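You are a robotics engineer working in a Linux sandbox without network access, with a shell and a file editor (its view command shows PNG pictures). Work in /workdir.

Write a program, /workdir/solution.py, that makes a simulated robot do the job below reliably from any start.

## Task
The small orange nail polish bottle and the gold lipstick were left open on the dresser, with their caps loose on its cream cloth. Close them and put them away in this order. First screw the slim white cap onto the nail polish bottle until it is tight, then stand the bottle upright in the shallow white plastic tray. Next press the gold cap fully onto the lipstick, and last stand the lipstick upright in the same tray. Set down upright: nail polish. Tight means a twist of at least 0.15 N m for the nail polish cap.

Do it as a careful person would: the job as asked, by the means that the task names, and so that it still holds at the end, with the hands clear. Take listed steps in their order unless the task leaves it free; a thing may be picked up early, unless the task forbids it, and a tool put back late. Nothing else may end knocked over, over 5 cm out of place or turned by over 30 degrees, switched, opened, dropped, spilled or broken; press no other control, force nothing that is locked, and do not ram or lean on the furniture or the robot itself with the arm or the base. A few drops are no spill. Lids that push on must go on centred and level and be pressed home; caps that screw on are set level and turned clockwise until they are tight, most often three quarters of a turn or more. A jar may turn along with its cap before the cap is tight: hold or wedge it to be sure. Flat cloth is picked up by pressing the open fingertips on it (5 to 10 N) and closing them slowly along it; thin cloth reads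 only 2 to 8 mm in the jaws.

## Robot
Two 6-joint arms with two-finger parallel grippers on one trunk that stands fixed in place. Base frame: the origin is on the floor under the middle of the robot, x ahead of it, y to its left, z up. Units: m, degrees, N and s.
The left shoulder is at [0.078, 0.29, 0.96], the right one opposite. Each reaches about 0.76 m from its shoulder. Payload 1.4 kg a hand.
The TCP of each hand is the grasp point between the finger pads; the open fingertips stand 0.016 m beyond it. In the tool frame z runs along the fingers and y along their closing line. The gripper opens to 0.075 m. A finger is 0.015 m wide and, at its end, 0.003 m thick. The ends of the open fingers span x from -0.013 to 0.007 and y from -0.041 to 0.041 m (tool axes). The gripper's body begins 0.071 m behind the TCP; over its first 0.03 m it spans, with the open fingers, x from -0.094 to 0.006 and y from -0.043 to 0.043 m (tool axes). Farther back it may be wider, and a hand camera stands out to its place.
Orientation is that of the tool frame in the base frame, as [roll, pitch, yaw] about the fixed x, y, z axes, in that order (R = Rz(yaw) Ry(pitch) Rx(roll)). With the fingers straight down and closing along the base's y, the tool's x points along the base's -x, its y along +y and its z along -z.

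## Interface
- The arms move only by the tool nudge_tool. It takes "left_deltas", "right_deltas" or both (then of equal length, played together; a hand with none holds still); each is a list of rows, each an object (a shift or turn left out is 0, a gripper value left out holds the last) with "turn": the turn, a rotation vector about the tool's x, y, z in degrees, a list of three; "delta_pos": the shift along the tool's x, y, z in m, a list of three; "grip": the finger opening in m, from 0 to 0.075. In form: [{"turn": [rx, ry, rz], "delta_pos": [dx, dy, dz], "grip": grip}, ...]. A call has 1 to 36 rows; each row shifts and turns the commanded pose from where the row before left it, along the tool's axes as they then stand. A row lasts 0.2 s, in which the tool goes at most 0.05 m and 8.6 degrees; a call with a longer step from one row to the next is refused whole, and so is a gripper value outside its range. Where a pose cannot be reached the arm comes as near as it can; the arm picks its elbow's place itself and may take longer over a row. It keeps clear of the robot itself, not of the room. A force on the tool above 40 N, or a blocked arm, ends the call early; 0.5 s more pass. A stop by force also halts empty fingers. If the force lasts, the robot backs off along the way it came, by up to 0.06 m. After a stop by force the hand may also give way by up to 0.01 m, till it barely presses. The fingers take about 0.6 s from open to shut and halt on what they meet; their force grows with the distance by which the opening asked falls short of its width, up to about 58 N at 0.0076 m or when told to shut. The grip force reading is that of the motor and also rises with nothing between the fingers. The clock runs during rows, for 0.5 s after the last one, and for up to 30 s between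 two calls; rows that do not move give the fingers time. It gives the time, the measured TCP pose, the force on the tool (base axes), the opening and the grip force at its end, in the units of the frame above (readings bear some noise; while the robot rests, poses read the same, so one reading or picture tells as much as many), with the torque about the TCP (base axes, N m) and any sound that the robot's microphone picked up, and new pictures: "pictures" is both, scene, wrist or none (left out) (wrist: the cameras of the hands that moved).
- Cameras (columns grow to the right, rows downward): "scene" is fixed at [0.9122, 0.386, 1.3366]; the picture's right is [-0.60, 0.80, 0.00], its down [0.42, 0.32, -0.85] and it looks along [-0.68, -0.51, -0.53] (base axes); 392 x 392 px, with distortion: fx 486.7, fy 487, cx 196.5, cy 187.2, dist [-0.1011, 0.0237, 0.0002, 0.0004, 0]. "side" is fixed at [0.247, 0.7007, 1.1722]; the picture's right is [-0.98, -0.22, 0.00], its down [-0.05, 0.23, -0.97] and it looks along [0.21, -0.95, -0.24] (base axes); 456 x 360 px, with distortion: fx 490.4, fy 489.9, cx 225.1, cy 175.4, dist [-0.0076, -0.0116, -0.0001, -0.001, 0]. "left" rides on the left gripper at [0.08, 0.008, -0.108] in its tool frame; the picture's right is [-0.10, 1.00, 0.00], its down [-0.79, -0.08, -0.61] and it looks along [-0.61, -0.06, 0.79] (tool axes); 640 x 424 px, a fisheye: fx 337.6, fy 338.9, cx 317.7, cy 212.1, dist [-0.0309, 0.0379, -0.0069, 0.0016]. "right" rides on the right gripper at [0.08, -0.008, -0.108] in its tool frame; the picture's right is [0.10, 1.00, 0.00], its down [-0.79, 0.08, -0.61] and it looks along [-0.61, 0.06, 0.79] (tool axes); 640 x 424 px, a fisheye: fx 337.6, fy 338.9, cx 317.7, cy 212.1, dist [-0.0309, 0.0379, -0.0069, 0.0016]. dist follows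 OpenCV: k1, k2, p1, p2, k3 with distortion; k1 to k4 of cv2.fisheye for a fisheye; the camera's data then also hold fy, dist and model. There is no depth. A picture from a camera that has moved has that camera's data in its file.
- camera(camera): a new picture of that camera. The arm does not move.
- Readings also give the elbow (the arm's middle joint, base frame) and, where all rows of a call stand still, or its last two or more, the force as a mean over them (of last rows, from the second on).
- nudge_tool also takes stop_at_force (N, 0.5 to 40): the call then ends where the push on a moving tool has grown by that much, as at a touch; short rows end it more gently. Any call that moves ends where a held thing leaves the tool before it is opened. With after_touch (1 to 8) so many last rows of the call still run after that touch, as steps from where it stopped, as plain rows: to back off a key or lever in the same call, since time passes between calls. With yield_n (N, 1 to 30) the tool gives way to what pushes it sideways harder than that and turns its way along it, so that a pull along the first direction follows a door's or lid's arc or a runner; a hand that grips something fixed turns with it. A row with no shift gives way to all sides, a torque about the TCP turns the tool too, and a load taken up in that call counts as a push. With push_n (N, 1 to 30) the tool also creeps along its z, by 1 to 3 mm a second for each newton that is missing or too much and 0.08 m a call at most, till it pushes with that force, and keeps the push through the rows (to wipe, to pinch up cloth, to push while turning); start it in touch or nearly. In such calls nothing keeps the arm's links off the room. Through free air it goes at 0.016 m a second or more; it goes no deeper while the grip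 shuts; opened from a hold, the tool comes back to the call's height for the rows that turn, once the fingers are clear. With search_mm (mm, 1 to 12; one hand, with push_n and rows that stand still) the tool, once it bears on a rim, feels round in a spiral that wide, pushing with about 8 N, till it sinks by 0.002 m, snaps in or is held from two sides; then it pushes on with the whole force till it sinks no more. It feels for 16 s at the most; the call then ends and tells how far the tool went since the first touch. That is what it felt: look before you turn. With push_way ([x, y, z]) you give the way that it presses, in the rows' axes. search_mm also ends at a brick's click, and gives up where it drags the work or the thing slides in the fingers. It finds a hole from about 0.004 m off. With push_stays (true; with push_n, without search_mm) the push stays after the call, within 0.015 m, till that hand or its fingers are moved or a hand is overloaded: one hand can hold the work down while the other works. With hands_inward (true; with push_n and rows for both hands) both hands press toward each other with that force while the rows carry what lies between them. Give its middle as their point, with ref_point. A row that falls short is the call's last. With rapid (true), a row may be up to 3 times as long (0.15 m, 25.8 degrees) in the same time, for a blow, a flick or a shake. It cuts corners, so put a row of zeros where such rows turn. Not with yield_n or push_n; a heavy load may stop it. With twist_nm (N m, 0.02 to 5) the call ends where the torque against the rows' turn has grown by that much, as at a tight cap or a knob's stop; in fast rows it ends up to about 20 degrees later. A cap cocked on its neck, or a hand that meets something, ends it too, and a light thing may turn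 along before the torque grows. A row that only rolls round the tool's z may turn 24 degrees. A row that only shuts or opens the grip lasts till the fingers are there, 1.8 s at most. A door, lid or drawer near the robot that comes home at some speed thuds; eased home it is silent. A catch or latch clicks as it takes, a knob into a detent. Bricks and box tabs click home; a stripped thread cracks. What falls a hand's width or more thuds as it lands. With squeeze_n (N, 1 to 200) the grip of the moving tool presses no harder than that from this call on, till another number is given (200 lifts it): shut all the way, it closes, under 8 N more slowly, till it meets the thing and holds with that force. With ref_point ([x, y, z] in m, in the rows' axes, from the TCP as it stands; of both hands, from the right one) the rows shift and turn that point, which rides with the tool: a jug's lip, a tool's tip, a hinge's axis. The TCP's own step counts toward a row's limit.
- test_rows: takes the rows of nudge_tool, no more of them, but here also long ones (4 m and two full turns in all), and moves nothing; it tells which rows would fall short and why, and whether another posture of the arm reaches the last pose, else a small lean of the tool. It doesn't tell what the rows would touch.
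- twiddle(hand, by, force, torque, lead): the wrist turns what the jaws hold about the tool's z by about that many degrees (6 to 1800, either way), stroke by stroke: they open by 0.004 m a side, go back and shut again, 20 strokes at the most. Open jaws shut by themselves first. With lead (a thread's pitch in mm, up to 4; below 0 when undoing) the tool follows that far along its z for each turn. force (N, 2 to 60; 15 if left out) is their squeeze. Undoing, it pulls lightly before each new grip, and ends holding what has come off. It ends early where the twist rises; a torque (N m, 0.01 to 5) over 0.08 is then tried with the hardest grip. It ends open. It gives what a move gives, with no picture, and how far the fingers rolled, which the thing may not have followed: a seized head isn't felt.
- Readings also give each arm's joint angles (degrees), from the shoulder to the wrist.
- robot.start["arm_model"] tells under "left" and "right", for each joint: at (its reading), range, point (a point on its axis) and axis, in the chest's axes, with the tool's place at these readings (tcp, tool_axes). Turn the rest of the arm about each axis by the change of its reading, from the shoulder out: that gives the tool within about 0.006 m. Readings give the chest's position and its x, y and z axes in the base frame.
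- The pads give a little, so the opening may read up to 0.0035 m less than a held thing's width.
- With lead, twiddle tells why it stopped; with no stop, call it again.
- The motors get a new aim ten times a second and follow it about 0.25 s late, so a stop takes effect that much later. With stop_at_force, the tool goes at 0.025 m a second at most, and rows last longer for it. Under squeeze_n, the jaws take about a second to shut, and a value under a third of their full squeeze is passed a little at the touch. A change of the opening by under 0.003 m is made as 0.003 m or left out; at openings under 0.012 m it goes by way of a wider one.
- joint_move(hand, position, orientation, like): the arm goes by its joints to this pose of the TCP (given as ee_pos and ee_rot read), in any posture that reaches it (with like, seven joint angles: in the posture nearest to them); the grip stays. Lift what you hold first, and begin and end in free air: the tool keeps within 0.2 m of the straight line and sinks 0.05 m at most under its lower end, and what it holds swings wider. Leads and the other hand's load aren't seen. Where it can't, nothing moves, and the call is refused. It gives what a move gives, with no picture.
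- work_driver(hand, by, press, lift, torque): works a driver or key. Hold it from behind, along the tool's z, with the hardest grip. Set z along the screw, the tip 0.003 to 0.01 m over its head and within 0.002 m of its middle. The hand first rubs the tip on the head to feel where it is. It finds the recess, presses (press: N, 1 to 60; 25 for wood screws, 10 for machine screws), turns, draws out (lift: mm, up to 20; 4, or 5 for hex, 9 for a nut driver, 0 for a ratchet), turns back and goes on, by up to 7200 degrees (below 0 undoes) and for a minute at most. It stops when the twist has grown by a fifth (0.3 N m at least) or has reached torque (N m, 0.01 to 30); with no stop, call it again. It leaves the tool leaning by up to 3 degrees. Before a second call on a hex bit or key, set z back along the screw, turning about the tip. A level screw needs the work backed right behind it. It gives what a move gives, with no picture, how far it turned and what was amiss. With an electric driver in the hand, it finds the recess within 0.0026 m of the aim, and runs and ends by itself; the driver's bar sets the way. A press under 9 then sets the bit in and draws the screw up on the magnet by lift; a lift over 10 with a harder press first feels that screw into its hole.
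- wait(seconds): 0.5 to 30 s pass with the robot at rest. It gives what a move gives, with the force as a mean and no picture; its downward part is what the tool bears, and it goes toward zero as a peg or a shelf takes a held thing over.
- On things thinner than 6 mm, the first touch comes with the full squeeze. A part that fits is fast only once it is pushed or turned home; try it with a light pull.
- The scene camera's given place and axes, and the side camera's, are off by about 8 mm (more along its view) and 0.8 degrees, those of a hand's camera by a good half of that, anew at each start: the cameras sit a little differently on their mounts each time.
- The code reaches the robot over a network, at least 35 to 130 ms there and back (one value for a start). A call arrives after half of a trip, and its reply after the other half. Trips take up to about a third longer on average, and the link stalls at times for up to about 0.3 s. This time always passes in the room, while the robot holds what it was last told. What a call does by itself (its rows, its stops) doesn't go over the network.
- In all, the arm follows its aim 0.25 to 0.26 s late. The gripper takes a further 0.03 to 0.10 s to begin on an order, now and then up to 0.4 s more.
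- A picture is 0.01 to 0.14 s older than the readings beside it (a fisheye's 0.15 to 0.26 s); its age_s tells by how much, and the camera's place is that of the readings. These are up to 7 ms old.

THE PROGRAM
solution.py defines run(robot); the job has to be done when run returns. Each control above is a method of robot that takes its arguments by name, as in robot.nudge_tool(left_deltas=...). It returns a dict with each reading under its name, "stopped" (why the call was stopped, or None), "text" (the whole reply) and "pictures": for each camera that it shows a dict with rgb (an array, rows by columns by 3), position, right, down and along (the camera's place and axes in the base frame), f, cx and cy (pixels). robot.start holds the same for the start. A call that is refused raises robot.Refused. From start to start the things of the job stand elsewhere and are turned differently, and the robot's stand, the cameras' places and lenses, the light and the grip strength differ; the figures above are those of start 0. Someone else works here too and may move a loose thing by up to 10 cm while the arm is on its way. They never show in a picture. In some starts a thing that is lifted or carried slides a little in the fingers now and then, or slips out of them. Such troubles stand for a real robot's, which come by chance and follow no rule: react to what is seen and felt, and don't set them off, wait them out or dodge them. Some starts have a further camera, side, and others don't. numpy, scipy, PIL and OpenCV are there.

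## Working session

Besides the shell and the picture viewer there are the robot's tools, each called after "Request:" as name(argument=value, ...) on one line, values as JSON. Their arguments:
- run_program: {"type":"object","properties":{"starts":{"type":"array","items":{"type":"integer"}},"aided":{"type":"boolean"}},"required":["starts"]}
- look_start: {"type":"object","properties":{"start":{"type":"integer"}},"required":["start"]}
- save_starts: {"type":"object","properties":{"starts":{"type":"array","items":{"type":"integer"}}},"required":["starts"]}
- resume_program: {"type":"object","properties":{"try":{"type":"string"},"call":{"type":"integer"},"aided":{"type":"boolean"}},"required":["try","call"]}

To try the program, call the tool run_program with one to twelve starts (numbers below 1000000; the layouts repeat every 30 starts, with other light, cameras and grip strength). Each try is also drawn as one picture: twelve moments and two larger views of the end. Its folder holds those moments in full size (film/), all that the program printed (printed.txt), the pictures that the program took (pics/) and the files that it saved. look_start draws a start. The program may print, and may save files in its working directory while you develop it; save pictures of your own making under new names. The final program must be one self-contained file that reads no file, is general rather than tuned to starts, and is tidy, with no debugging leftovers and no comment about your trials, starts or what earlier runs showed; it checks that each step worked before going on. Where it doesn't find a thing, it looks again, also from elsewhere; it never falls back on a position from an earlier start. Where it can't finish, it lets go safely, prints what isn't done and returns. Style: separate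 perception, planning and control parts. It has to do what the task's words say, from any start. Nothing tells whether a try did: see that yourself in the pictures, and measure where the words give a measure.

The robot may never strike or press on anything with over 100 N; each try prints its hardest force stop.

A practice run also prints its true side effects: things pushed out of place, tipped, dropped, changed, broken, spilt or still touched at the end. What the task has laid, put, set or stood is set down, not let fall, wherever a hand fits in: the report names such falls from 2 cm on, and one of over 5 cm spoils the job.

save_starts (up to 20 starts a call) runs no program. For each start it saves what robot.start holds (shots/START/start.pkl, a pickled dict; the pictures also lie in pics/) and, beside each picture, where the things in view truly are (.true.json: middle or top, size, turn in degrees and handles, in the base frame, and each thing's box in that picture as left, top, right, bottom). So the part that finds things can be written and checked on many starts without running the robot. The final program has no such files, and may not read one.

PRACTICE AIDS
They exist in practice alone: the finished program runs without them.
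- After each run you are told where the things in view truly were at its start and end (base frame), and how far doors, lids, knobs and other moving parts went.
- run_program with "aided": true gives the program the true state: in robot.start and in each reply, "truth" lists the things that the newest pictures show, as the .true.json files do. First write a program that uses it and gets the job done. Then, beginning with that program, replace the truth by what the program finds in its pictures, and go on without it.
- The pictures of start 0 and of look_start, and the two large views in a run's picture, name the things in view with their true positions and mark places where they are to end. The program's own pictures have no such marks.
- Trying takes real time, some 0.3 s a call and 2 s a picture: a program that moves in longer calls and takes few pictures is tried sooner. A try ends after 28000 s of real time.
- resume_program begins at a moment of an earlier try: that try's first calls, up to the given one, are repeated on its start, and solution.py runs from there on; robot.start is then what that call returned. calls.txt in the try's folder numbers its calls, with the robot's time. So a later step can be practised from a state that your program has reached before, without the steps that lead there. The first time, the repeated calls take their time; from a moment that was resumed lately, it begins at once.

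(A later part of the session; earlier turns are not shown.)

```bash
cd /workdir && cat src/3_finding.py
```

```text
# =============================================================================
# Perception: finding the things, the tray and the dresser's front edge
# =============================================================================

def grid(frame, half, step):
    """Points of a square in a frame's x-y plane; x grows along the rows."""
    x, y = np.meshgrid(*[np.arange(-round(half / step), round(half / step) + 1) * step] * 2)
    return place(frame, np.stack([x, y, 0 * x], axis=-1))


def rough_match(view, name, solid, middles, axis):
    """A quick measure of how well a picture shows a thing at each of many places."""
    paint, pixels = paint_image(view, name), view.project(middles)
    likely = view.shows(pixels) & (sample(paint, pixels) > 0.35)
    middles = middles[likely][:, None]
    rays = unit(middles - view.eye)
    levels = np.linspace(0.1, 0.92, 7) * solid.height
    spine, radii = middles + (levels[:, None] - solid.height / 2) * axis, solid.radius_at(levels)[:, None]
    aside, ends = unit(np.cross(rays, axis)), np.array([[-1.0], [1.0]])
    away = np.cross(axis, aside) * np.sign(-rays @ axis)[..., None]
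    rims = middles + ends * (solid.height / 2 * axis + solid.profile[[1, -2], :1] * away)
    steps, pale = [], []
    for edge, outward in ((spine + radii * aside, aside), (spine - radii * aside, -aside),
                          (rims, ends * np.cross(aside, rays))):
        pixels = view.project(np.array([edge - 3 * MM * outward, edge + 3 * MM * outward]))
        steps.append(paint_step(name, *sample(paint, pixels)).mean(axis=1))
        pale.append(sample(view.paints["pale"], pixels).min(axis=0).mean(axis=1))
    scores = np.zeros(likely.shape, np.float32)
    scores[likely] = 0.7 * np.minimum(steps[0], steps[1]) + 0.3 * steps[2]
    if solid.paint == "white":
        scores[likely] *= ramp(np.mean(pale, axis=0), 0.65, 0.95)
    if solid is SOLIDS[LIPSTICK]:
        scores[likely] *= ramp(sample(view.paints["pink"], view.project(spine[:, -2:])).max(axis=1), 0.1, 0.5)
    return scores


def fine_match(view, parts, known):
    """How well a view shows some (name, pose) pairs, one number each; none if the first is much hidden."""
    matches = []
    for name, where in parts:
        others = known + [part for part in parts if part[0] != name]
        outline, share = solid_outline(view, name, where, others, 2 * MM)
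        if share > (0.75 if len(parts) == 1 else 0.3):
            matches.append(best_shift(outline, name, 3 * np.eye(2))[1])
        elif not matches:
            break
    return matches


def search(views, name, riders, near, half, axes, known):
    """The pose at which several views show a thing best, resting on a level square, and how well.

    riders and known list (name, pose) pairs: of its cap in its own frame, and of the things that it is not to be
    taken for. In a single view, whose tilt may be some degrees off, the thing's size tells how far away it is.
    """
    solid, peaks = CAPPED_LIPSTICK if name == LIPSTICK and riders else SOLIDS[name], []
    bodies = [place(there, SOLIDS[other].corners(1 * MM)) for other, there in known if other in SOLIDS]
    frees, floor = [1 - view.cover(bodies) for view in views], grid(pose(near), half, 3 * MM)
    for axis in axes:
        middles = floor + UP * (axis[2] * solid.height / 2 + np.hypot(*axis[:2]) * solid.radius)
        scores = [rough_match(view, name, solid, middles, axis) * sample(free, view.project(middles))
                  for view, free in zip(views, frees)]
        total = sum(cv2.dilate(score, np.ones((3, 3))) for score in scores) + 0.2 * sum(scores)
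        tops = (total == cv2.dilate(total, np.ones((9, 9)))) & (total > 0.3)
        peaks += [(score, middle, axis) for score, middle in zip(total[tops], middles[tops])]
    best, eye = (None, 0), views[-1].eye
    for _, peak, axis in sorted(peaks, key=lambda peak: -peak[0])[:8 + len(axes) // 2]:
        for middle in eye + np.outer(1.07 ** np.arange(-4, 5) if len(views) == 1 else 1, peak - eye):
            where = pose(middle - axis * solid.height / 2, axes_along(axis) @ rotation(UP * azimuth_of(axis)))
            parts = [(name, where)] + [(rider, where @ seat) for rider, seat in riders]
            around = grid(pose(middle), 4 * MM, 2 * MM)
            scores = [(np.mean(matches) + rough_match(view, name, solid, around, axis).max()) / 2
                      for view in views if (matches := fine_match(view, parts, known))]
            if len(scores) >= min(2, len(views)):
                best = max(best, (where, np.mean(scores)), key=lambda entry: entry[1])
    return best


def tilted_axes(*tilts):
    """Directions all round, about ten degrees apart, at these angles (degrees) from the upright."""
    return [UP * np.cos(tilt) + heading(azimuth) * np.sin(tilt) for tilt in np.array(tilts) * DEG
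            for azimuth in np.linspace(0, 2 * np.pi, max(1, round(36 * np.sin(tilt))), endpoint=False)]


def rolled(image, rows, columns):
    """The image with each pixel replaced by the one so many rows and columns on."""
    return np.roll(image, (-rows, -columns), (0, 1))


def from_above(view, frame, half, step):
    """A square of a plane as a view shows it; the layers are brightness (log), paleness and whether it is seen."""
    pixels = view.project(grid(frame, half, step))
    light = np.log(sample(view.rgb, pixels).sum(axis=-1) + 30)
    return np.dstack([light, sample(view.paints["pale"], pixels), view.shows(pixels, 8)]).astype(np.float32)


def turned_layers(image, degrees):
    size = len(image)
    return cv2.split(cv2.warpAffine(image, cv2.getRotationMatrix2D((size // 2, size // 2), degrees, 1), (size, size)))


def find_tray(views, near, reach, turn=90):
    """The tray's pose, within reach and so many degrees' turn of the pose near, and how well its bright rim shows."""
    step, half, centre, best = 2 * MM, reach + 0.105, shifted(near, UP * Tray.HEIGHT), (None, 0)
    images = [from_above(view, centre, half, step) for view in views]
    allowed = np.linalg.norm(grid(pose(), half, step), axis=-1) < reach
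    length, width = np.round(Tray.HALF / step).astype(int)
    for yaw in np.arange(-turn, turn + 1, 2.5):
        layers, score = [turned_layers(image, yaw) for image in images], 1
        count = sum(shown for _, _, shown in layers) + 0.1
        for down, right in ((1, 0), (-1, 0), (0, 1), (0, -1)):
            rim = 0.03
            for light, pale, shown in layers:
                drop = light - 0.7 * rolled(light, 2 * down, 2 * right) - 0.3 * rolled(light, -2 * down, -2 * right)
                rim += shown * cv2.dilate(pale * ramp(drop, 0.02, 0.15), np.ones((3, 1) if down else (1, 3)))
            side = (2 * length - 7, 1) if down else (1, 2 * width - 7)
            score *= rolled(cv2.blur(rim / count, side, borderType=cv2.BORDER_CONSTANT), down * width, right * length)
        floor = cv2.blur((sum(pale * shown for _, pale, shown in layers) + 0.1) / count, (2 * length - 3, 2 * width - 3))
        score = cv2.blur(np.maximum(score, 0) ** 0.25 * floor, (3, 3)) * allowed
        if score.max() > best[1]:
            y, x = (np.array(np.unravel_index(score.argmax(), score.shape)) - len(score) // 2) * step
            best = centre @ pose(axes=rotation(UP * yaw * DEG)) @ pose([x, y, -Tray.HEIGHT]), score.max()
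    return best


def find_hem(views, near):
    """A frame on the cloth's hem that faces the robot (x points onto the cloth), and how well the hem shows."""
    step, half, best = 3 * MM, 0.3, (None, 0)
    images = [from_above(view, pose(near), half, step) for view in views]
    for azimuth in azimuth_of(near) / DEG + np.arange(-75, 76):
        drops, count = 0, 0.1
        for light, pale, shown in (turned_layers(image, azimuth) for image in images):
            both = shown[:, 6:] * shown[:, :-6]
            drops, count = drops + both * pale[:, 6:] * ramp(light[:, 6:] - light[:, :-6], 0.1, 0.8), count + both
        hem = np.convolve((drops / count)[45:-45, :len(count) // 2].mean(axis=0), np.ones(5) / 5, "same")
        if hem.max() > best[1]:
            best = pose(near, rotation(UP * azimuth * DEG)) @ pose([(hem.argmax() + 3) * step - half, 0, 0]), hem.max()
    return best


class Eyes:
    """Takes pictures with the hands' cameras and keeps the tracker up to date."""

    WORKSPACE = np.array([0.5, -0.03, 0.0]), 0.35
    WOOD_RIM = 0.025
    FOUND = 0.74

    def __init__(self, robot, tracker):
        self.robot, self.tracker, self.views = robot, tracker, []
        self.missed, self.lost = dict.fromkeys(SOLIDS, 2), set()

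    def look(self, side, names=tuple(SOLIDS), backdrop=None):
        """Take a picture and follow the named things in it; return those that were seen where expected."""
        tracker = self.tracker
        view = tracker.view(side, self.robot.camera(camera=side)["pictures"][side])
        if backdrop:
            view.fade_backdrop(backdrop)
        self.views = [old for old in self.views[-3:] if np.linalg.norm(old.eye - view.eye) > 0.03] + [view]
        matches = tracker.follow(view, [name for name in tracker.solids if name in names and not self.is_lost(name)])
        for name, match in matches.items():
            self.missed[name] = 0 if tracker.is_seen(name, match) else self.missed[name] + 1
        return [name for name in matches if not self.missed[name]]

    def is_lost(self, name):
        return name in self.lost or self.tracker.carrier(name) in self.lost

    def last_views(self, count=4):
        return [self.tracker.review(view) for view in self.views[-count:-1]] + self.views[-1:]

    def shows(self, name, where, height):
        """Whether the last view shows the paint of a thing at this pose, at some height of its near side."""
        view, solid = self.views[-1], SOLIDS[name]
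        near_side = azimuth_of(place(inverse(where), view.eye)) + np.array([-40, 0, 40]) * DEG
        rim = place(where, [UP * height + solid.radius_at(height) * heading(angle) for angle in near_side])
        return sample(view.paints[solid.paint], view.project(rim)).max() > 0.6

    def shows_neck(self):
        return self.shows(BOTTLE, self.tracker[BOTTLE], SOLIDS[BOTTLE].height - 1 * MM)

    def find_missed(self):
        """Search the last views for the things that were missed.

        The faint white cap may be missed once. A cap waits for its base, which is easier to tell.
        """
        for name in SOLIDS:
            if name in BASES and self.missed[BASES[name]]:
                continue
            if self.missed[name] > (name == WHITE_CAP) and self.tracker.things.get(name, [TABLE])[0] == TABLE:
                self.find(name)

    def whereabouts(self, name, half):
        """The middle and half the side of the square of the dresser top in which a thing can be."""
        near, half = (self.tracker[name][:3, 3], half) if name in self.tracker.things else self.WORKSPACE
        return np.r_[near[:2], self.tracker.table_height], half

    def find(self, name, tilts=(0,)):
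        """Search the last views for a thing; it takes several if that is the faint white cap or may be tilted."""
        tracker, several = self.tracker, name == WHITE_CAP or len(tilts) > 1
        views, load = self.last_views(3 if several else 1), tracker.load(name)
        if several and len(views) < 2:
            return
        known = [(other, tracker[other]) for other in tracker.things
                 if other not in (FRONT, name, *load) and not self.missed.get(other) and not self.is_lost(other)]
        riders = [(cap, inverse(tracker[name]) @ tracker[cap]) for cap in load]
        where, score = search(views, name, riders, *self.whereabouts(name, 0.18), tilted_axes(*tilts), known)
        if score > self.FOUND:
            if is_upright(where):
                tracker.sight(name, views[-1].side, where, spread(12, 12, 12, 0.1, 0.1, 0.1) / len(views))
                tracker.ground(name)
            else:
                tracker.sight(name, views[-1].side, where, spread(3, 4, 4, 8, 2 + 12 * where[2, 2], 0.1))
            tracker.follow(views[-1], [name, *load])
            self.missed[name] = 0
            self.lost.discard(name)

    def note(self, landmark, where):
        self.tracker.sight(landmark, self.views[-1].side, where, spread(1, 1, 1, 0.1, 0.1, 0.1))
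        return True

    def find_tray(self):
        """Search the last views for the tray; tell whether it was found."""
        near, half = self.whereabouts(TRAY, 0.22)
        where, score = find_tray(self.last_views(), pose(near), half - 0.105)
        return score > 0.52 and self.note(TRAY, where)

    def sees_tray(self):
        """Whether the last view shows the tray about where it is expected."""
        where, score = find_tray(self.views[-1:], self.tracker[TRAY], 0.014, 5)
        return score > 0.42 and self.note(TRAY, where)

    def find_front(self):
        """Search the last views for the cloth's hem, which runs along the dresser's front edge."""
        near = np.mean([self.tracker[name][:3, 3] for name in self.tracker.solids], axis=0)
        where, score = find_hem(self.last_views(), near)
        if score > 0.4:
            self.note(FRONT, where @ pose([-self.WOOD_RIM, 0, 0]))
```

```bash
cd /workdir && cat src/4_planning.py && cat src/5_control.py
```

```text
# =============================================================================
# Planning: room, routes and poses
# =============================================================================

# Balls (x, y, z, radius) round the wrist, the camera and its bar, in the tool frame.
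HAND_BALLS = np.array([(-44, 0, z, 33) for z in range(-110, -260, -15)] + [(88, y, -118, 19) for y in (-9, 9)]
                      + [(x, 0, -118, 8) for x in range(0, 80, 8)]) * MM
# The upper front edge of the beam that the arms stand on, from an arm's foot.
TRUNK_EDGE = np.array([0.09, 0, -0.08])


def filled(corners):
    """Points all over a convex body, as balls of no size."""
    shares = np.linspace(0, 1, 13)[:, None, None, None]
    points = (corners[:, None] * shares + corners * (1 - shares)).reshape(-1, 3)
    points = np.r_[corners, points[np.unique(np.round(points / (8 * MM)), axis=0, return_index=True)[1]]]
    return np.c_[points, np.zeros(len(points))]


def hand_balls(opening):
    return np.vstack([HAND_BALLS] + [filled(corners) for corners in hand_corners(pose(), opening)])


def placed_balls(tool, balls, base):
    """A hand's balls at a pose, and one for the wrist motor, which faces away from the arm's base."""
    wrist = place(tool, [-0.044, 0, -0.185])
    motor = wrist + 0.058 * unit(np.cross(tool[:3, 2], np.cross(UP, wrist - base)))
    return np.vstack([motor, place(tool, balls[:, :3])]), np.r_[0.035, balls[:, 3]]


def outside(*excesses):
    """Signed distance from a box, given by how much points exceed it in square directions."""
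    return np.linalg.norm(np.maximum(excesses, 0), axis=0) + np.minimum(np.max(excesses, axis=0), 0)


def backed(tool, distance):
    return tool @ pose([0, 0, -distance])


def hand_azimuth(tool):
    return azimuth_of(np.cross(tool[:3, 1], UP))


def down_the_axis(thing, height, azimuth):
    """The tool's pose with its fingers along a thing's axis, from above."""
    return pose(place(thing, UP * height), axes_along(thing[:3, 2]) @ hand_axes(azimuth, 0))


def held_upright(tool, thing, foot, azimuth, axis=UP):
    """Where a tool has to be, facing azimuth, for the thing that it holds to stand on foot (or to take another axis)."""
    tool = turned(tool, turn_between(thing[:3, 2], axis), thing[:3, 3])
    return shifted(turned(tool, UP * (azimuth - hand_azimuth(tool)), thing[:3, 3]), foot - thing[:3, 3])


def can_stand_up(tool, thing):
    """Whether a hand that holds a thing so is neither on its back nor pointing up once the thing is upright."""
    return max(thing[:3, 2] @ tool[:3, [0, 2]]) < 0.1


class Room:
    """What one hand, with its load, can reach and has to keep clear of.

    work names the things that the hand may touch. other_goal is a pose that
    the other hand is about to go to; alone leaves that hand out.
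    """

    # The ornaments stand at the back of the dresser. The hands keep to a front
    # strip of this depth, and to a bay round each thing that is farther back.
    STRIP = 0.175
    JOINT_MARGINS = np.array([4, 4, 4, 4, 6, 4]) * DEG

    def __init__(self, tracker, side, opening=None, work=(), other_goal=None, alone=False):
        self.tracker, self.side, self.poses = tracker, side, tracker.poses()
        self.base, other = tracker.arms[side].base, OTHER[side]
        self.balls = self.loaded_hand(side, opening)
        self.frames = {name: inverse(self.poses[name]) for name in tracker.things
                       if name not in (*work, *tracker.load(side), *tracker.load(other))}
        tools = [self.poses[other]] + ([] if other_goal is None else [other_goal])
        placed = [placed_balls(tool, self.loaded_hand(other), tracker.arms[other].base) for tool in tools]
        points, self.other_radii = map(np.concatenate, zip(*placed))
        self.other_points = None if alone else KDTree(points)
        self.places = [self.poses[name][:3, 3] for name in tracker.solids if name not in tracker.load(side)]

    def loaded_hand(self, side, opening=None, sag=0.0):
        """The balls of a hand and its load, which may slide down by sag."""
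        back = inverse(shifted(self.poses[side], UP * sag))
        return np.vstack([hand_balls(opening or self.tracker.openings[side])] + [
            filled(place(back @ self.poses[name], SOLIDS[name].corners())) for name in self.tracker.load(side)])

    def gaps(self, tool):
        """For each obstacle, the hand's distance from it in units of the wanted distance."""
        points, radii = placed_balls(tool, self.balls, self.base)
        for name, frame in self.frames.items():
            local = place(frame, points)
            x, y, z = local.T
            if name == FRONT:
                yield (outside(-x - 6 * MM, z) - radii).min() / (8 * MM)
                bays = [inset + 0.045 - np.maximum(np.abs(y - along) - 0.06, 0)
                        for inset, along, _ in place(frame, self.places)]
                yield (np.maximum(self.STRIP, np.max(bays, axis=0)) - x - radii).min() / (25 * MM)
            elif name == TRAY:
                yield (outside(np.abs(Tray.beyond_wall(local)) - 2 * MM, z - Tray.HEIGHT) - radii).min() / (24 * MM)
            else:
                solid = SOLIDS[name]
                yield (outside(np.hypot(x, y) - solid.radius, z - solid.height, -z) - radii).min() / (18 * MM)
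        yield (outside(*(points - self.base - TRUNK_EDGE).T[::2]) - radii).min() / (20 * MM)
        if self.other_points is not None:
            distances, nearest = self.other_points.query(points[::2])
            yield (distances - radii[::2] - self.other_radii[nearest] - 15 * MM).min() / (35 * MM)

    def crowding(self, tool):
        """0 with room all round, 1 or more where the hand would touch something."""
        return sum(max(0, 1 - gap) ** 2 for gap in self.gaps(tool))

    def reaches(self, *tools):
        near = self.tracker.joints[self.side]
        return all(self.tracker.joints_for(self.side, tool, near, self.JOINT_MARGINS)[1] < 0.3 * MM for tool in tools)

    def effort(self, *tools):
        """The worst crowding at some poses; infinite if one is out of reach."""
        return max(map(self.crowding, tools)) if self.reaches(*tools) else np.inf

    def best(self, options, purpose, further_cost=lambda tool: 0):
        """Of some (cost, tool pose, poses on its way), the tool pose with the least cost in all."""
        least, choice = np.inf, None
        for cost, *tools in sorted(options, key=lambda option: option[0]):
            if cost < least:
                cost += self.crowding(tools[0])
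            if cost < least:
                cost += self.effort(*tools)
            if cost < least:
                cost += further_cost(tools[0])
            if cost < least:
                least, choice = cost, tools[0]
        if choice is None:
            raise Trouble(f"the {self.side} hand finds no way to {purpose}")
        return choice

    def route(self, goal):
        """The corners of a way to goal, lifted or drawn to the front as far as it takes to keep clear."""
        def cost(corners):
            tools = [start] + [tool for a, b in zip([start] + corners, corners) for tool in line(a, b, 0.015, 6 * DEG)]
            steps = [np.linalg.norm(difference(a, b) * [1, 1, 1, 0.1, 0.1, 0.1]) for a, b in zip(tools, tools[1:])]
            return 0.02 * len(corners) + sum(step * (1 + 40 * self.crowding(tool)) for step, tool in zip(steps, tools))

        start, routes = self.poses[self.side], [[goal]]
        self.balls = self.loaded_hand(self.side, sag=0.015)
        for rise in (0, 0.025, 0.05, 0.09):
            top = max(start[2, 3], goal[2, 3]) + rise
            for back in (0, 0.05):
                corners = [shifted(end, UP * (top - end[2, 3]) - heading(hand_azimuth(end)) * back) for end in (start, goal)]
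                if self.reaches(*corners):
                    routes += [corners + [goal], [corners[0], goal], [corners[1], goal]]
        return min(routes, key=cost)


class Planner(Room):
    """Chooses one hand's poses for the steps of the job."""

    TURNS = np.array([0, -12, 12, -24, 24, -36, 36, -50, 50]) * DEG
    STAND_OFF = 0.05

    def outward(self, point):
        """The azimuth from the shoulder to a point."""
        return azimuth_of(point - self.base)

    @property
    def inward(self):
        """The azimuth from the dresser's front to its back."""
        return azimuth_of(self.poses[FRONT][:3, 0])

    def overlooks(self):
        """Poses from which the left camera overlooks the space in front of the robot."""
        return [pose(self.base * [1, 1, 0] + heading(bearing * DEG) * radius + UP * height,
                     hand_axes(azimuth * DEG, pitch * DEG))
                for radius, bearing, height, azimuth, pitch in [
                    (0.47, -25, 0.99, -30, 27), (0.47, -12, 0.95, -25, 35), (0.47, -38, 0.97, -50, 25),
                    (0.41, -25, 0.98, -35, 18), (0.48, -30, 0.95, -20, 35), (0.52, -5, 0.96, -45, 40)]]

    def resting(self):
        """A raised pose that is out of the way."""
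        bearings = self.TURNS - np.sign(self.base[1]) * 30 * DEG
        return self.best([(abs(turn), pose(self.base * [1, 1, 0] + heading(bearing) * 0.19 + UP, hand_axes(bearing, 15 * DEG)))
                          for turn, bearing in zip(self.TURNS, bearings)], "rest")

    def watch(self, point, azimuth, distance, height, pitch):
        """A pose about so far from a point and above it, with a free view of it."""
        def things_in_the_way(tool):
            eye = place(tool, self.tracker.mounts[self.side][:3, 3])
            return sum(SOLIDS.get(name, Tray).hides(place(frame, [point]), place(frame, eye))[0]
                       for name, frame in self.frames.items()
                       if name != FRONT and np.linalg.norm(place(frame, point)[:2]) > 0.02)

        options = [(0.5 * abs(turn) + 3 * (farther + higher),
                    pose(point - heading(azimuth + turn) * (distance + farther) + UP * (height + higher),
                         hand_axes(azimuth + turn, pitch)))
                   for turn in self.TURNS for farther in (0, 0.015, 0.03, 0.05, 0.08) for higher in (0, 0.02, 0.04, 0.07)]
        return self.best(options, "look on", things_in_the_way)

    def grasp(self, name, height, pitch, then_to=None, swerve=0):
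        """A pose that takes a standing thing at this height, and that can go on to the point then_to."""
        def going_on(tool):
            axes = rotation(UP * (self.outward(then_to) - hand_azimuth(tool))) @ tool[:3, :3]
            return 0 if self.reaches(pose(then_to, axes)) else np.inf

        point, options = place(self.poses[name], UP * height), []
        then_to = point if then_to is None else then_to
        for turn in self.TURNS:
            for more in np.arange(-min(20 * DEG, pitch), 70 * DEG - pitch, 4 * DEG):
                for short in (0, 0.005):
                    tool = backed(pose(point, hand_axes(self.outward(point) + swerve + turn, pitch + more)), short)
                    options.append((0.5 * (abs(turn) + abs(more)) + 100 * short,
                                    tool, backed(tool, self.STAND_OFF), shifted(tool, UP * 0.03)))
        return self.best(options, f"take the {name}", going_on)

    def fallen_grasp(self, name, opening):
        """A pose that takes a fallen thing with the fingertips, best such that the hand can stand it up."""
        thing, options = self.poses[name], []
        point, along = place(thing, UP * 0.018), azimuth_of(thing[:3, 2])
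        floor = self.tracker.floor_at(point)
        for turn, pitch, lean in product(np.array([0, -25, 25, 180, 155, 205]) * DEG,
                                         np.arange(-30, 61, 10) * DEG, self.TURNS[:5]):
            tool = pose(point, rotation(heading(along) * lean) @ hand_axes(along + turn, pitch))
            short = max(0, (np.vstack(hand_corners(tool, opening))[:, 2].min() - floor) / tool[2, 2])
            if short < 0.0125:
                tool = backed(tool, short)
                cost = 2 * abs(np.sin(turn)) + 2 * abs(lean) + 0.3 * abs(pitch + 20 * DEG) - can_stand_up(tool, thing)
                options.append((cost, shifted(tool, UP * 0.006), tool, shifted(backed(tool, self.STAND_OFF), UP * 0.015)))
        return shifted(self.best(options, f"take the fallen {name}"), -UP * 0.006)

    def lay(self, name):
        """A pose in which the held thing lies on the cloth, along the front edge, where a hand can stand it up."""
        thing, options = self.poses[name], []
        for (cost, foot), turn in product(self.cloth_feet(0.085), np.array([-90, -75, -60, 90, 105, 120]) * DEG):
            tool = held_upright(self.poses[self.side], thing @ pose(UP * 0.018), foot + UP * SOLIDS[name].radius,
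                                self.inward + turn, thing[:3, 2] * [1, 1, 0])
            options.append((cost + abs(np.cos(turn - 15 * DEG)), shifted(tool, UP * 0.01), tool, shifted(tool, UP * 0.04)))
        return shifted(self.best(options, f"lay the {name} down"), -UP * 0.01)

    def bring(self, name, feet, rise=0.03):
        """A pose in which the held thing stands upright on one of the (cost, point) feet."""
        options = []
        for cost, foot in feet:
            for turn in self.TURNS:
                tool = held_upright(self.poses[self.side], self.poses[name], foot, self.outward(foot) + turn)
                options.append((cost + 0.5 * abs(turn), shifted(tool, UP * 0.01), tool, shifted(tool, UP * rise)))
        return shifted(self.best(options, f"bring the {name} to its place"), -UP * 0.01)

    def level_grasp(self):
        """A pose that holds the bottle low and from the side, which leaves its cap to the other hand."""
        options = []
        for turn in self.TURNS * 0.6:
            azimuth = self.inward - 15 * DEG + turn
            tool = backed(pose(place(self.poses[BOTTLE], UP * 0.014), hand_axes(azimuth, 85 * DEG)), 0.007)
            options.append((0.5 * abs(turn), tool, backed(tool, self.STAND_OFF)))
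        return self.best(options, "hold the bottle")

    def turning(self, cap, azimuth):
        """The cost, and the hand's azimuth at the start, of quarter turns of a cap that a hand facing azimuth offers."""
        def cost(start):
            return 3 * self.effort(*(down_the_axis(cap, height, start - roll * DEG)
                                     for height, roll in ((0.025, 90), (0.025, 60), (0.025, 30), (0.06, 0))))

        return min((cost(start) + 0.1 * k, start) for k, start in enumerate(azimuth + np.array([90, 105, 120]) * DEG))

    def screwing_pose(self):
        """Where to hold the bottle, near the front edge, so that the other hand has room to turn the cap."""
        other = Planner(self.tracker, OTHER[self.side], 0.03, alone=True)
        seat, options = inverse(self.poses[self.side]) @ self.poses[WHITE_CAP], []
        middle = place(self.frames[FRONT], self.poses[TRAY][:3, 3])[1]
        for along in np.arange(-0.04, 0.11, 0.02):
            for inset in (0.06, 0.05, 0.04):
                foot = place(self.poses[FRONT], [inset, middle + along, Tray.HEIGHT + 0.028])
                lean = np.cross(heading(other.outward(foot)), UP)
                for turn in self.TURNS[:7]:
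                    tool = held_upright(self.poses[self.side], self.poses[BOTTLE], foot, self.inward - 12 * DEG + turn)
                    options += [(3 * abs(along) - 20 * inset + 0.5 * abs(turn) + 2 * tilt,
                                 turned(tool, lean * tilt, foot), backed(tool, self.STAND_OFF))
                                for tilt in np.array([0, 8, 16, 24]) * DEG]
        return self.best(options, "offer the cap", lambda tool: other.turning(tool @ seat, hand_azimuth(tool))[0])

    def tray_feet(self, name):
        """(cost, point) places on the tray's floor: the bottle goes to the right end, the lipstick to the left."""
        tray = self.poses[TRAY]
        end = np.sign(tray[1, 0]) * (1 if name == LIPSTICK else -1)
        return [(10 * np.hypot(along - 0.035, across), place(tray, [end * along, across, Tray.FLOOR]))
                for along in (0.05, 0.035, 0.02, 0, -0.02, -0.035, -0.05) for across in (-0.015, 0, 0.015)]

    def cloth_feet(self, inset):
        """(cost, point) places on the cloth beside the tray, about so far from the front edge and near the shoulder."""
        feet = [place(self.poses[FRONT], [inset + deeper, along, 0])
                for along in np.arange(-0.2, 0.2, 0.02) for deeper in (0, 0.015)]
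        return [(5 * np.linalg.norm(foot - self.base), np.r_[foot[:2], self.tracker.table_height]) for foot in feet
                if Tray.beyond_wall(place(self.frames[TRAY], foot)) > 0.06 and foot[1] > self.poses[TRAY][1, 3]
                and all(np.linalg.norm(place(self.frames[name], foot)) > 0.07 for name in SOLIDS if name in self.frames)]


# =============================================================================
# Control: moving soft, sticky joints to true poses
# =============================================================================

class Friction:
    """Learns how far each joint trails its command: a sag, plus a slack against the way it goes."""

    def __init__(self):
        self.lag = np.c_[np.zeros(6), [0.2, 0.8, 0.5, 0.35, 0.3, 0.2]] * DEG
        self.doubt = np.tile(np.diag([0.2, 0.12]) ** 2, (6, 1, 1)) * DEG ** 2

    def lead(self, way):
        return self.lag[:, 0] + self.lag[:, 1] * way

    def learn(self, way, shortfall, travel):
        self.doubt[:, 0, 0] += (0.04 * DEG) ** 2 + (0.01 * travel) ** 2
        self.doubt[:, 1, 1] += (0.02 * DEG) ** 2
        noise = np.array([0.06, 0.12, 0.2, 0.2, 0.08, 0.06]) * DEG
        for j in np.flatnonzero(way):
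            row = np.array([1, way[j]])
            gain = self.doubt[j] @ row / (row @ self.doubt[j] @ row + noise[j] ** 2)
            self.lag[j] += gain * np.clip(shortfall[j], -3 * noise[j], 3 * noise[j])
            self.doubt[j] -= np.outer(gain, row @ self.doubt[j])


class Hand:
    """One arm. Its joints stick, so the command leads each one by what its friction takes."""

    OPEN = 0.075
    STIFFNESS = np.array([80, 73, 73, 10, 10, 10])  # N m per radian
    MOST_LEAD = 18 * DEG

    def __init__(self, robot, tracker, side):
        self.robot, self.tracker, self.side, self.arm = robot, tracker, side, tracker.arms[side]
        self.aim, self.friction = read_pose(robot.start, side), Friction()
        self.reply, self.snapped, self.adrift = robot.start, False, False

    @property
    def pose(self):
        return self.tracker[self.side]

    @property
    def joints(self):
        return self.tracker.joints[self.side]

    @property
    def opening(self):
        return self.tracker.openings[self.side]

    @property
    def is_holding(self):
        """Whether the shut fingers have something between them."""
        return self.opening > 6 * MM

    def call(self, control, **arguments):
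        try:
            self.reply = getattr(self.robot, control)(**arguments)
        except self.robot.Refused as refusal:
            raise Trouble(f"the robot refuses: {refusal}") from None
        self.tracker.read(self.reply)
        self.snapped |= any(sound in str(self.reply.get("heard")) for sound in ("snap", "click"))
        return self.reply

    def send(self, aims, grip=None, **options):
        """Command the tool along these poses (as the robot reads them), one row each."""
        rows = []
        for aim in aims:
            for step in line(self.aim, aim, 45 * MM, 8 * DEG):
                change = inverse(self.aim) @ step
                shift, turn = np.round(change[:3, 3], 4), np.round(rotation_vector(change[:3, :3]) / DEG, 1)
                rows.append({"delta_pos": shift.tolist(), "turn": turn.tolist()})
                self.aim = self.aim @ offset(np.r_[shift, turn * DEG])
        if grip is not None:
            rows[0]["grip"] = float(grip)
        for first in range(0, len(rows), 36):
            reply = self.call("nudge_tool", **{self.side + "_deltas": rows[first:first + 36]}, **options)
            if reply["stopped"] or "out of reach" in reply["text"]:
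                self.aim, self.adrift = read_pose(reply, self.side), not reply["stopped"]
                raise Trouble(reply["stopped"] or f"the {self.side} arm is held back")

    def drive(self, aims):
        """Command the joints along these angles."""
        self.send([self.arm.forward(self.arm.within_limits(q, 1.5 * DEG)) for q in aims])

    def anchor(self):
        """If the robot has cut a command short, let the command start anew from where the arm is."""
        if self.adrift:
            position, angles, joints = (self.reply[self.side + key] for key in ("_ee_pos", "_ee_rot", "_joint angles"))
            aim = read_pose(self.reply, self.side)
            with suppress(Trouble):
                self.call("joint_move", hand=self.side, position=position, orientation=angles, like=joints)
                self.aim, self.adrift = aim, False

    def follow(self, path, free=True):
        """Take the joints along a list of readings; a move through free air has to arrive."""
        path, way, aims = np.array([self.joints] + list(path)), np.zeros(6), []
        for k in range(len(path) - 1):
            ahead = path[min(k + 3, len(path) - 1)] - path[k]
            way = np.where(np.abs(ahead) > 0.03 * DEG, np.sign(ahead), way)
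            aims += [q + self.friction.lead(way) for q in path[k + (k > 0):k + 2]]
        self.drive(aims + aims[-1:])
        if free and not self.adrift:
            miss = difference(self.arm.forward(self.joints), self.arm.forward(path[-1]))
            self.adrift = np.linalg.norm(miss[:3]) > 15 * MM or np.linalg.norm(miss[3:]) > 4 * DEG
            if self.adrift:
                raise Trouble(f"the {self.side} hand has met something")
            self.friction.learn(way, path[-1] - self.joints, np.abs(path[-1] - path[0]).max())

    def joint_path(self, poses):
        path = [self.joints]
        for goal in poses:
            q, miss = self.tracker.joints_for(self.side, goal, path[-1])
            if miss > 1 * MM:
                raise Trouble(f"the {self.side} hand cannot reach {np.round(goal[:3, 3], 3)}")
            path.append(q)
        return path[1:]

    def slide(self, goal, step=10 * MM):
        """Move the tool straight to a true pose."""
        self.follow(self.joint_path(line(self.pose, goal, step, step / (4 * MM) * DEG)))

    def settle(self, goal, step=10 * MM, within=0.7 * MM, tries=3):
        """Move straight to a true pose and work off what is left, if need be by a stroke from above."""
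        for _ in range(tries):
            self.slide(goal, step)
            left = difference(self.pose, goal)
            if np.linalg.norm(left[:3]) < within and np.linalg.norm(left[3:]) < within / (1 * MM) * DEG:
                break
        if abs(left[2]) > 3.5 * MM:
            self.sink(goal, 10 * MM)

    def sink(self, goal, fall, lift_first=True):
        """Go down evenly by fall, ending at goal. The same stroke repeats within some tenths of a millimetre."""
        heights = np.linspace(fall, 0, int(fall / MM) + 1)
        path = self.joint_path([shifted(goal, UP * h) for h in heights])
        run = (path[-1] - path[0]) / fall
        way = np.where(np.abs(run) > 0.02 * DEG / MM, np.sign(run), 0)
        aims = [path[0] + self.friction.lead(-way)] * (2 * lift_first)
        aims += [q + self.friction.lead(way) for q in path + path[-1:]]
        self.drive(aims)

    def travel(self, corners):
        """Move briskly from corner to corner, starting and ending each leg gently."""
        path = [self.joints]
        for a, b in zip([self.pose] + corners, corners):
            count = len(line(a, b, 22 * MM, 4.5 * DEG)) + 1
            for share in 0.5 - 0.5 * np.cos(np.pi * np.arange(1, count + 1) / count):
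                path.append(self.tracker.joints_for(self.side, between(a, b, share), path[-1])[0])
        self.follow(path[1:])
        self.anchor()

    def ease(self):
        """Stop pushing or twisting."""
        self.drive([self.joints] * 2)

    def lift(self, rise):
        self.travel([shifted(self.pose, UP * rise)])

    def grip(self, opening, squeeze=200):
        self.send([self.aim], grip=opening, squeeze_n=squeeze)
        return self.opening

    def roll(self, start, first, last):
        """Roll about the z axis of the pose start, from one angle to another."""
        angles = np.linspace(first, last, int(abs(last - first) / (6 * DEG)) + 2)[1:]
        self.follow(self.joint_path([start @ pose(axes=rotation(UP * angle)) for angle in angles]), free=False)

    def press(self, goal, most):
        """Press straight down at goal, harder and harder, until something snaps or the force is most (N).

        The joints are springs, so a force comes from leading each by its share of it.
        """
        def bear(forces):
            self.drive([q + give * force for force in [*forces, forces[-1]]])
            return forces[-1]

        q = self.joint_path([goal])[0]
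        give = self.arm.jacobian(q)[2] / -self.STIFFNESS
        most, force = min(most, self.MOST_LEAD / np.abs(give).max()), 0
        while force < most and not self.snapped:
            force = bear(np.minimum(force + np.arange(1, 4), most))
        bear(np.linspace(force, 0, int(force / 1.5) + 1))
```

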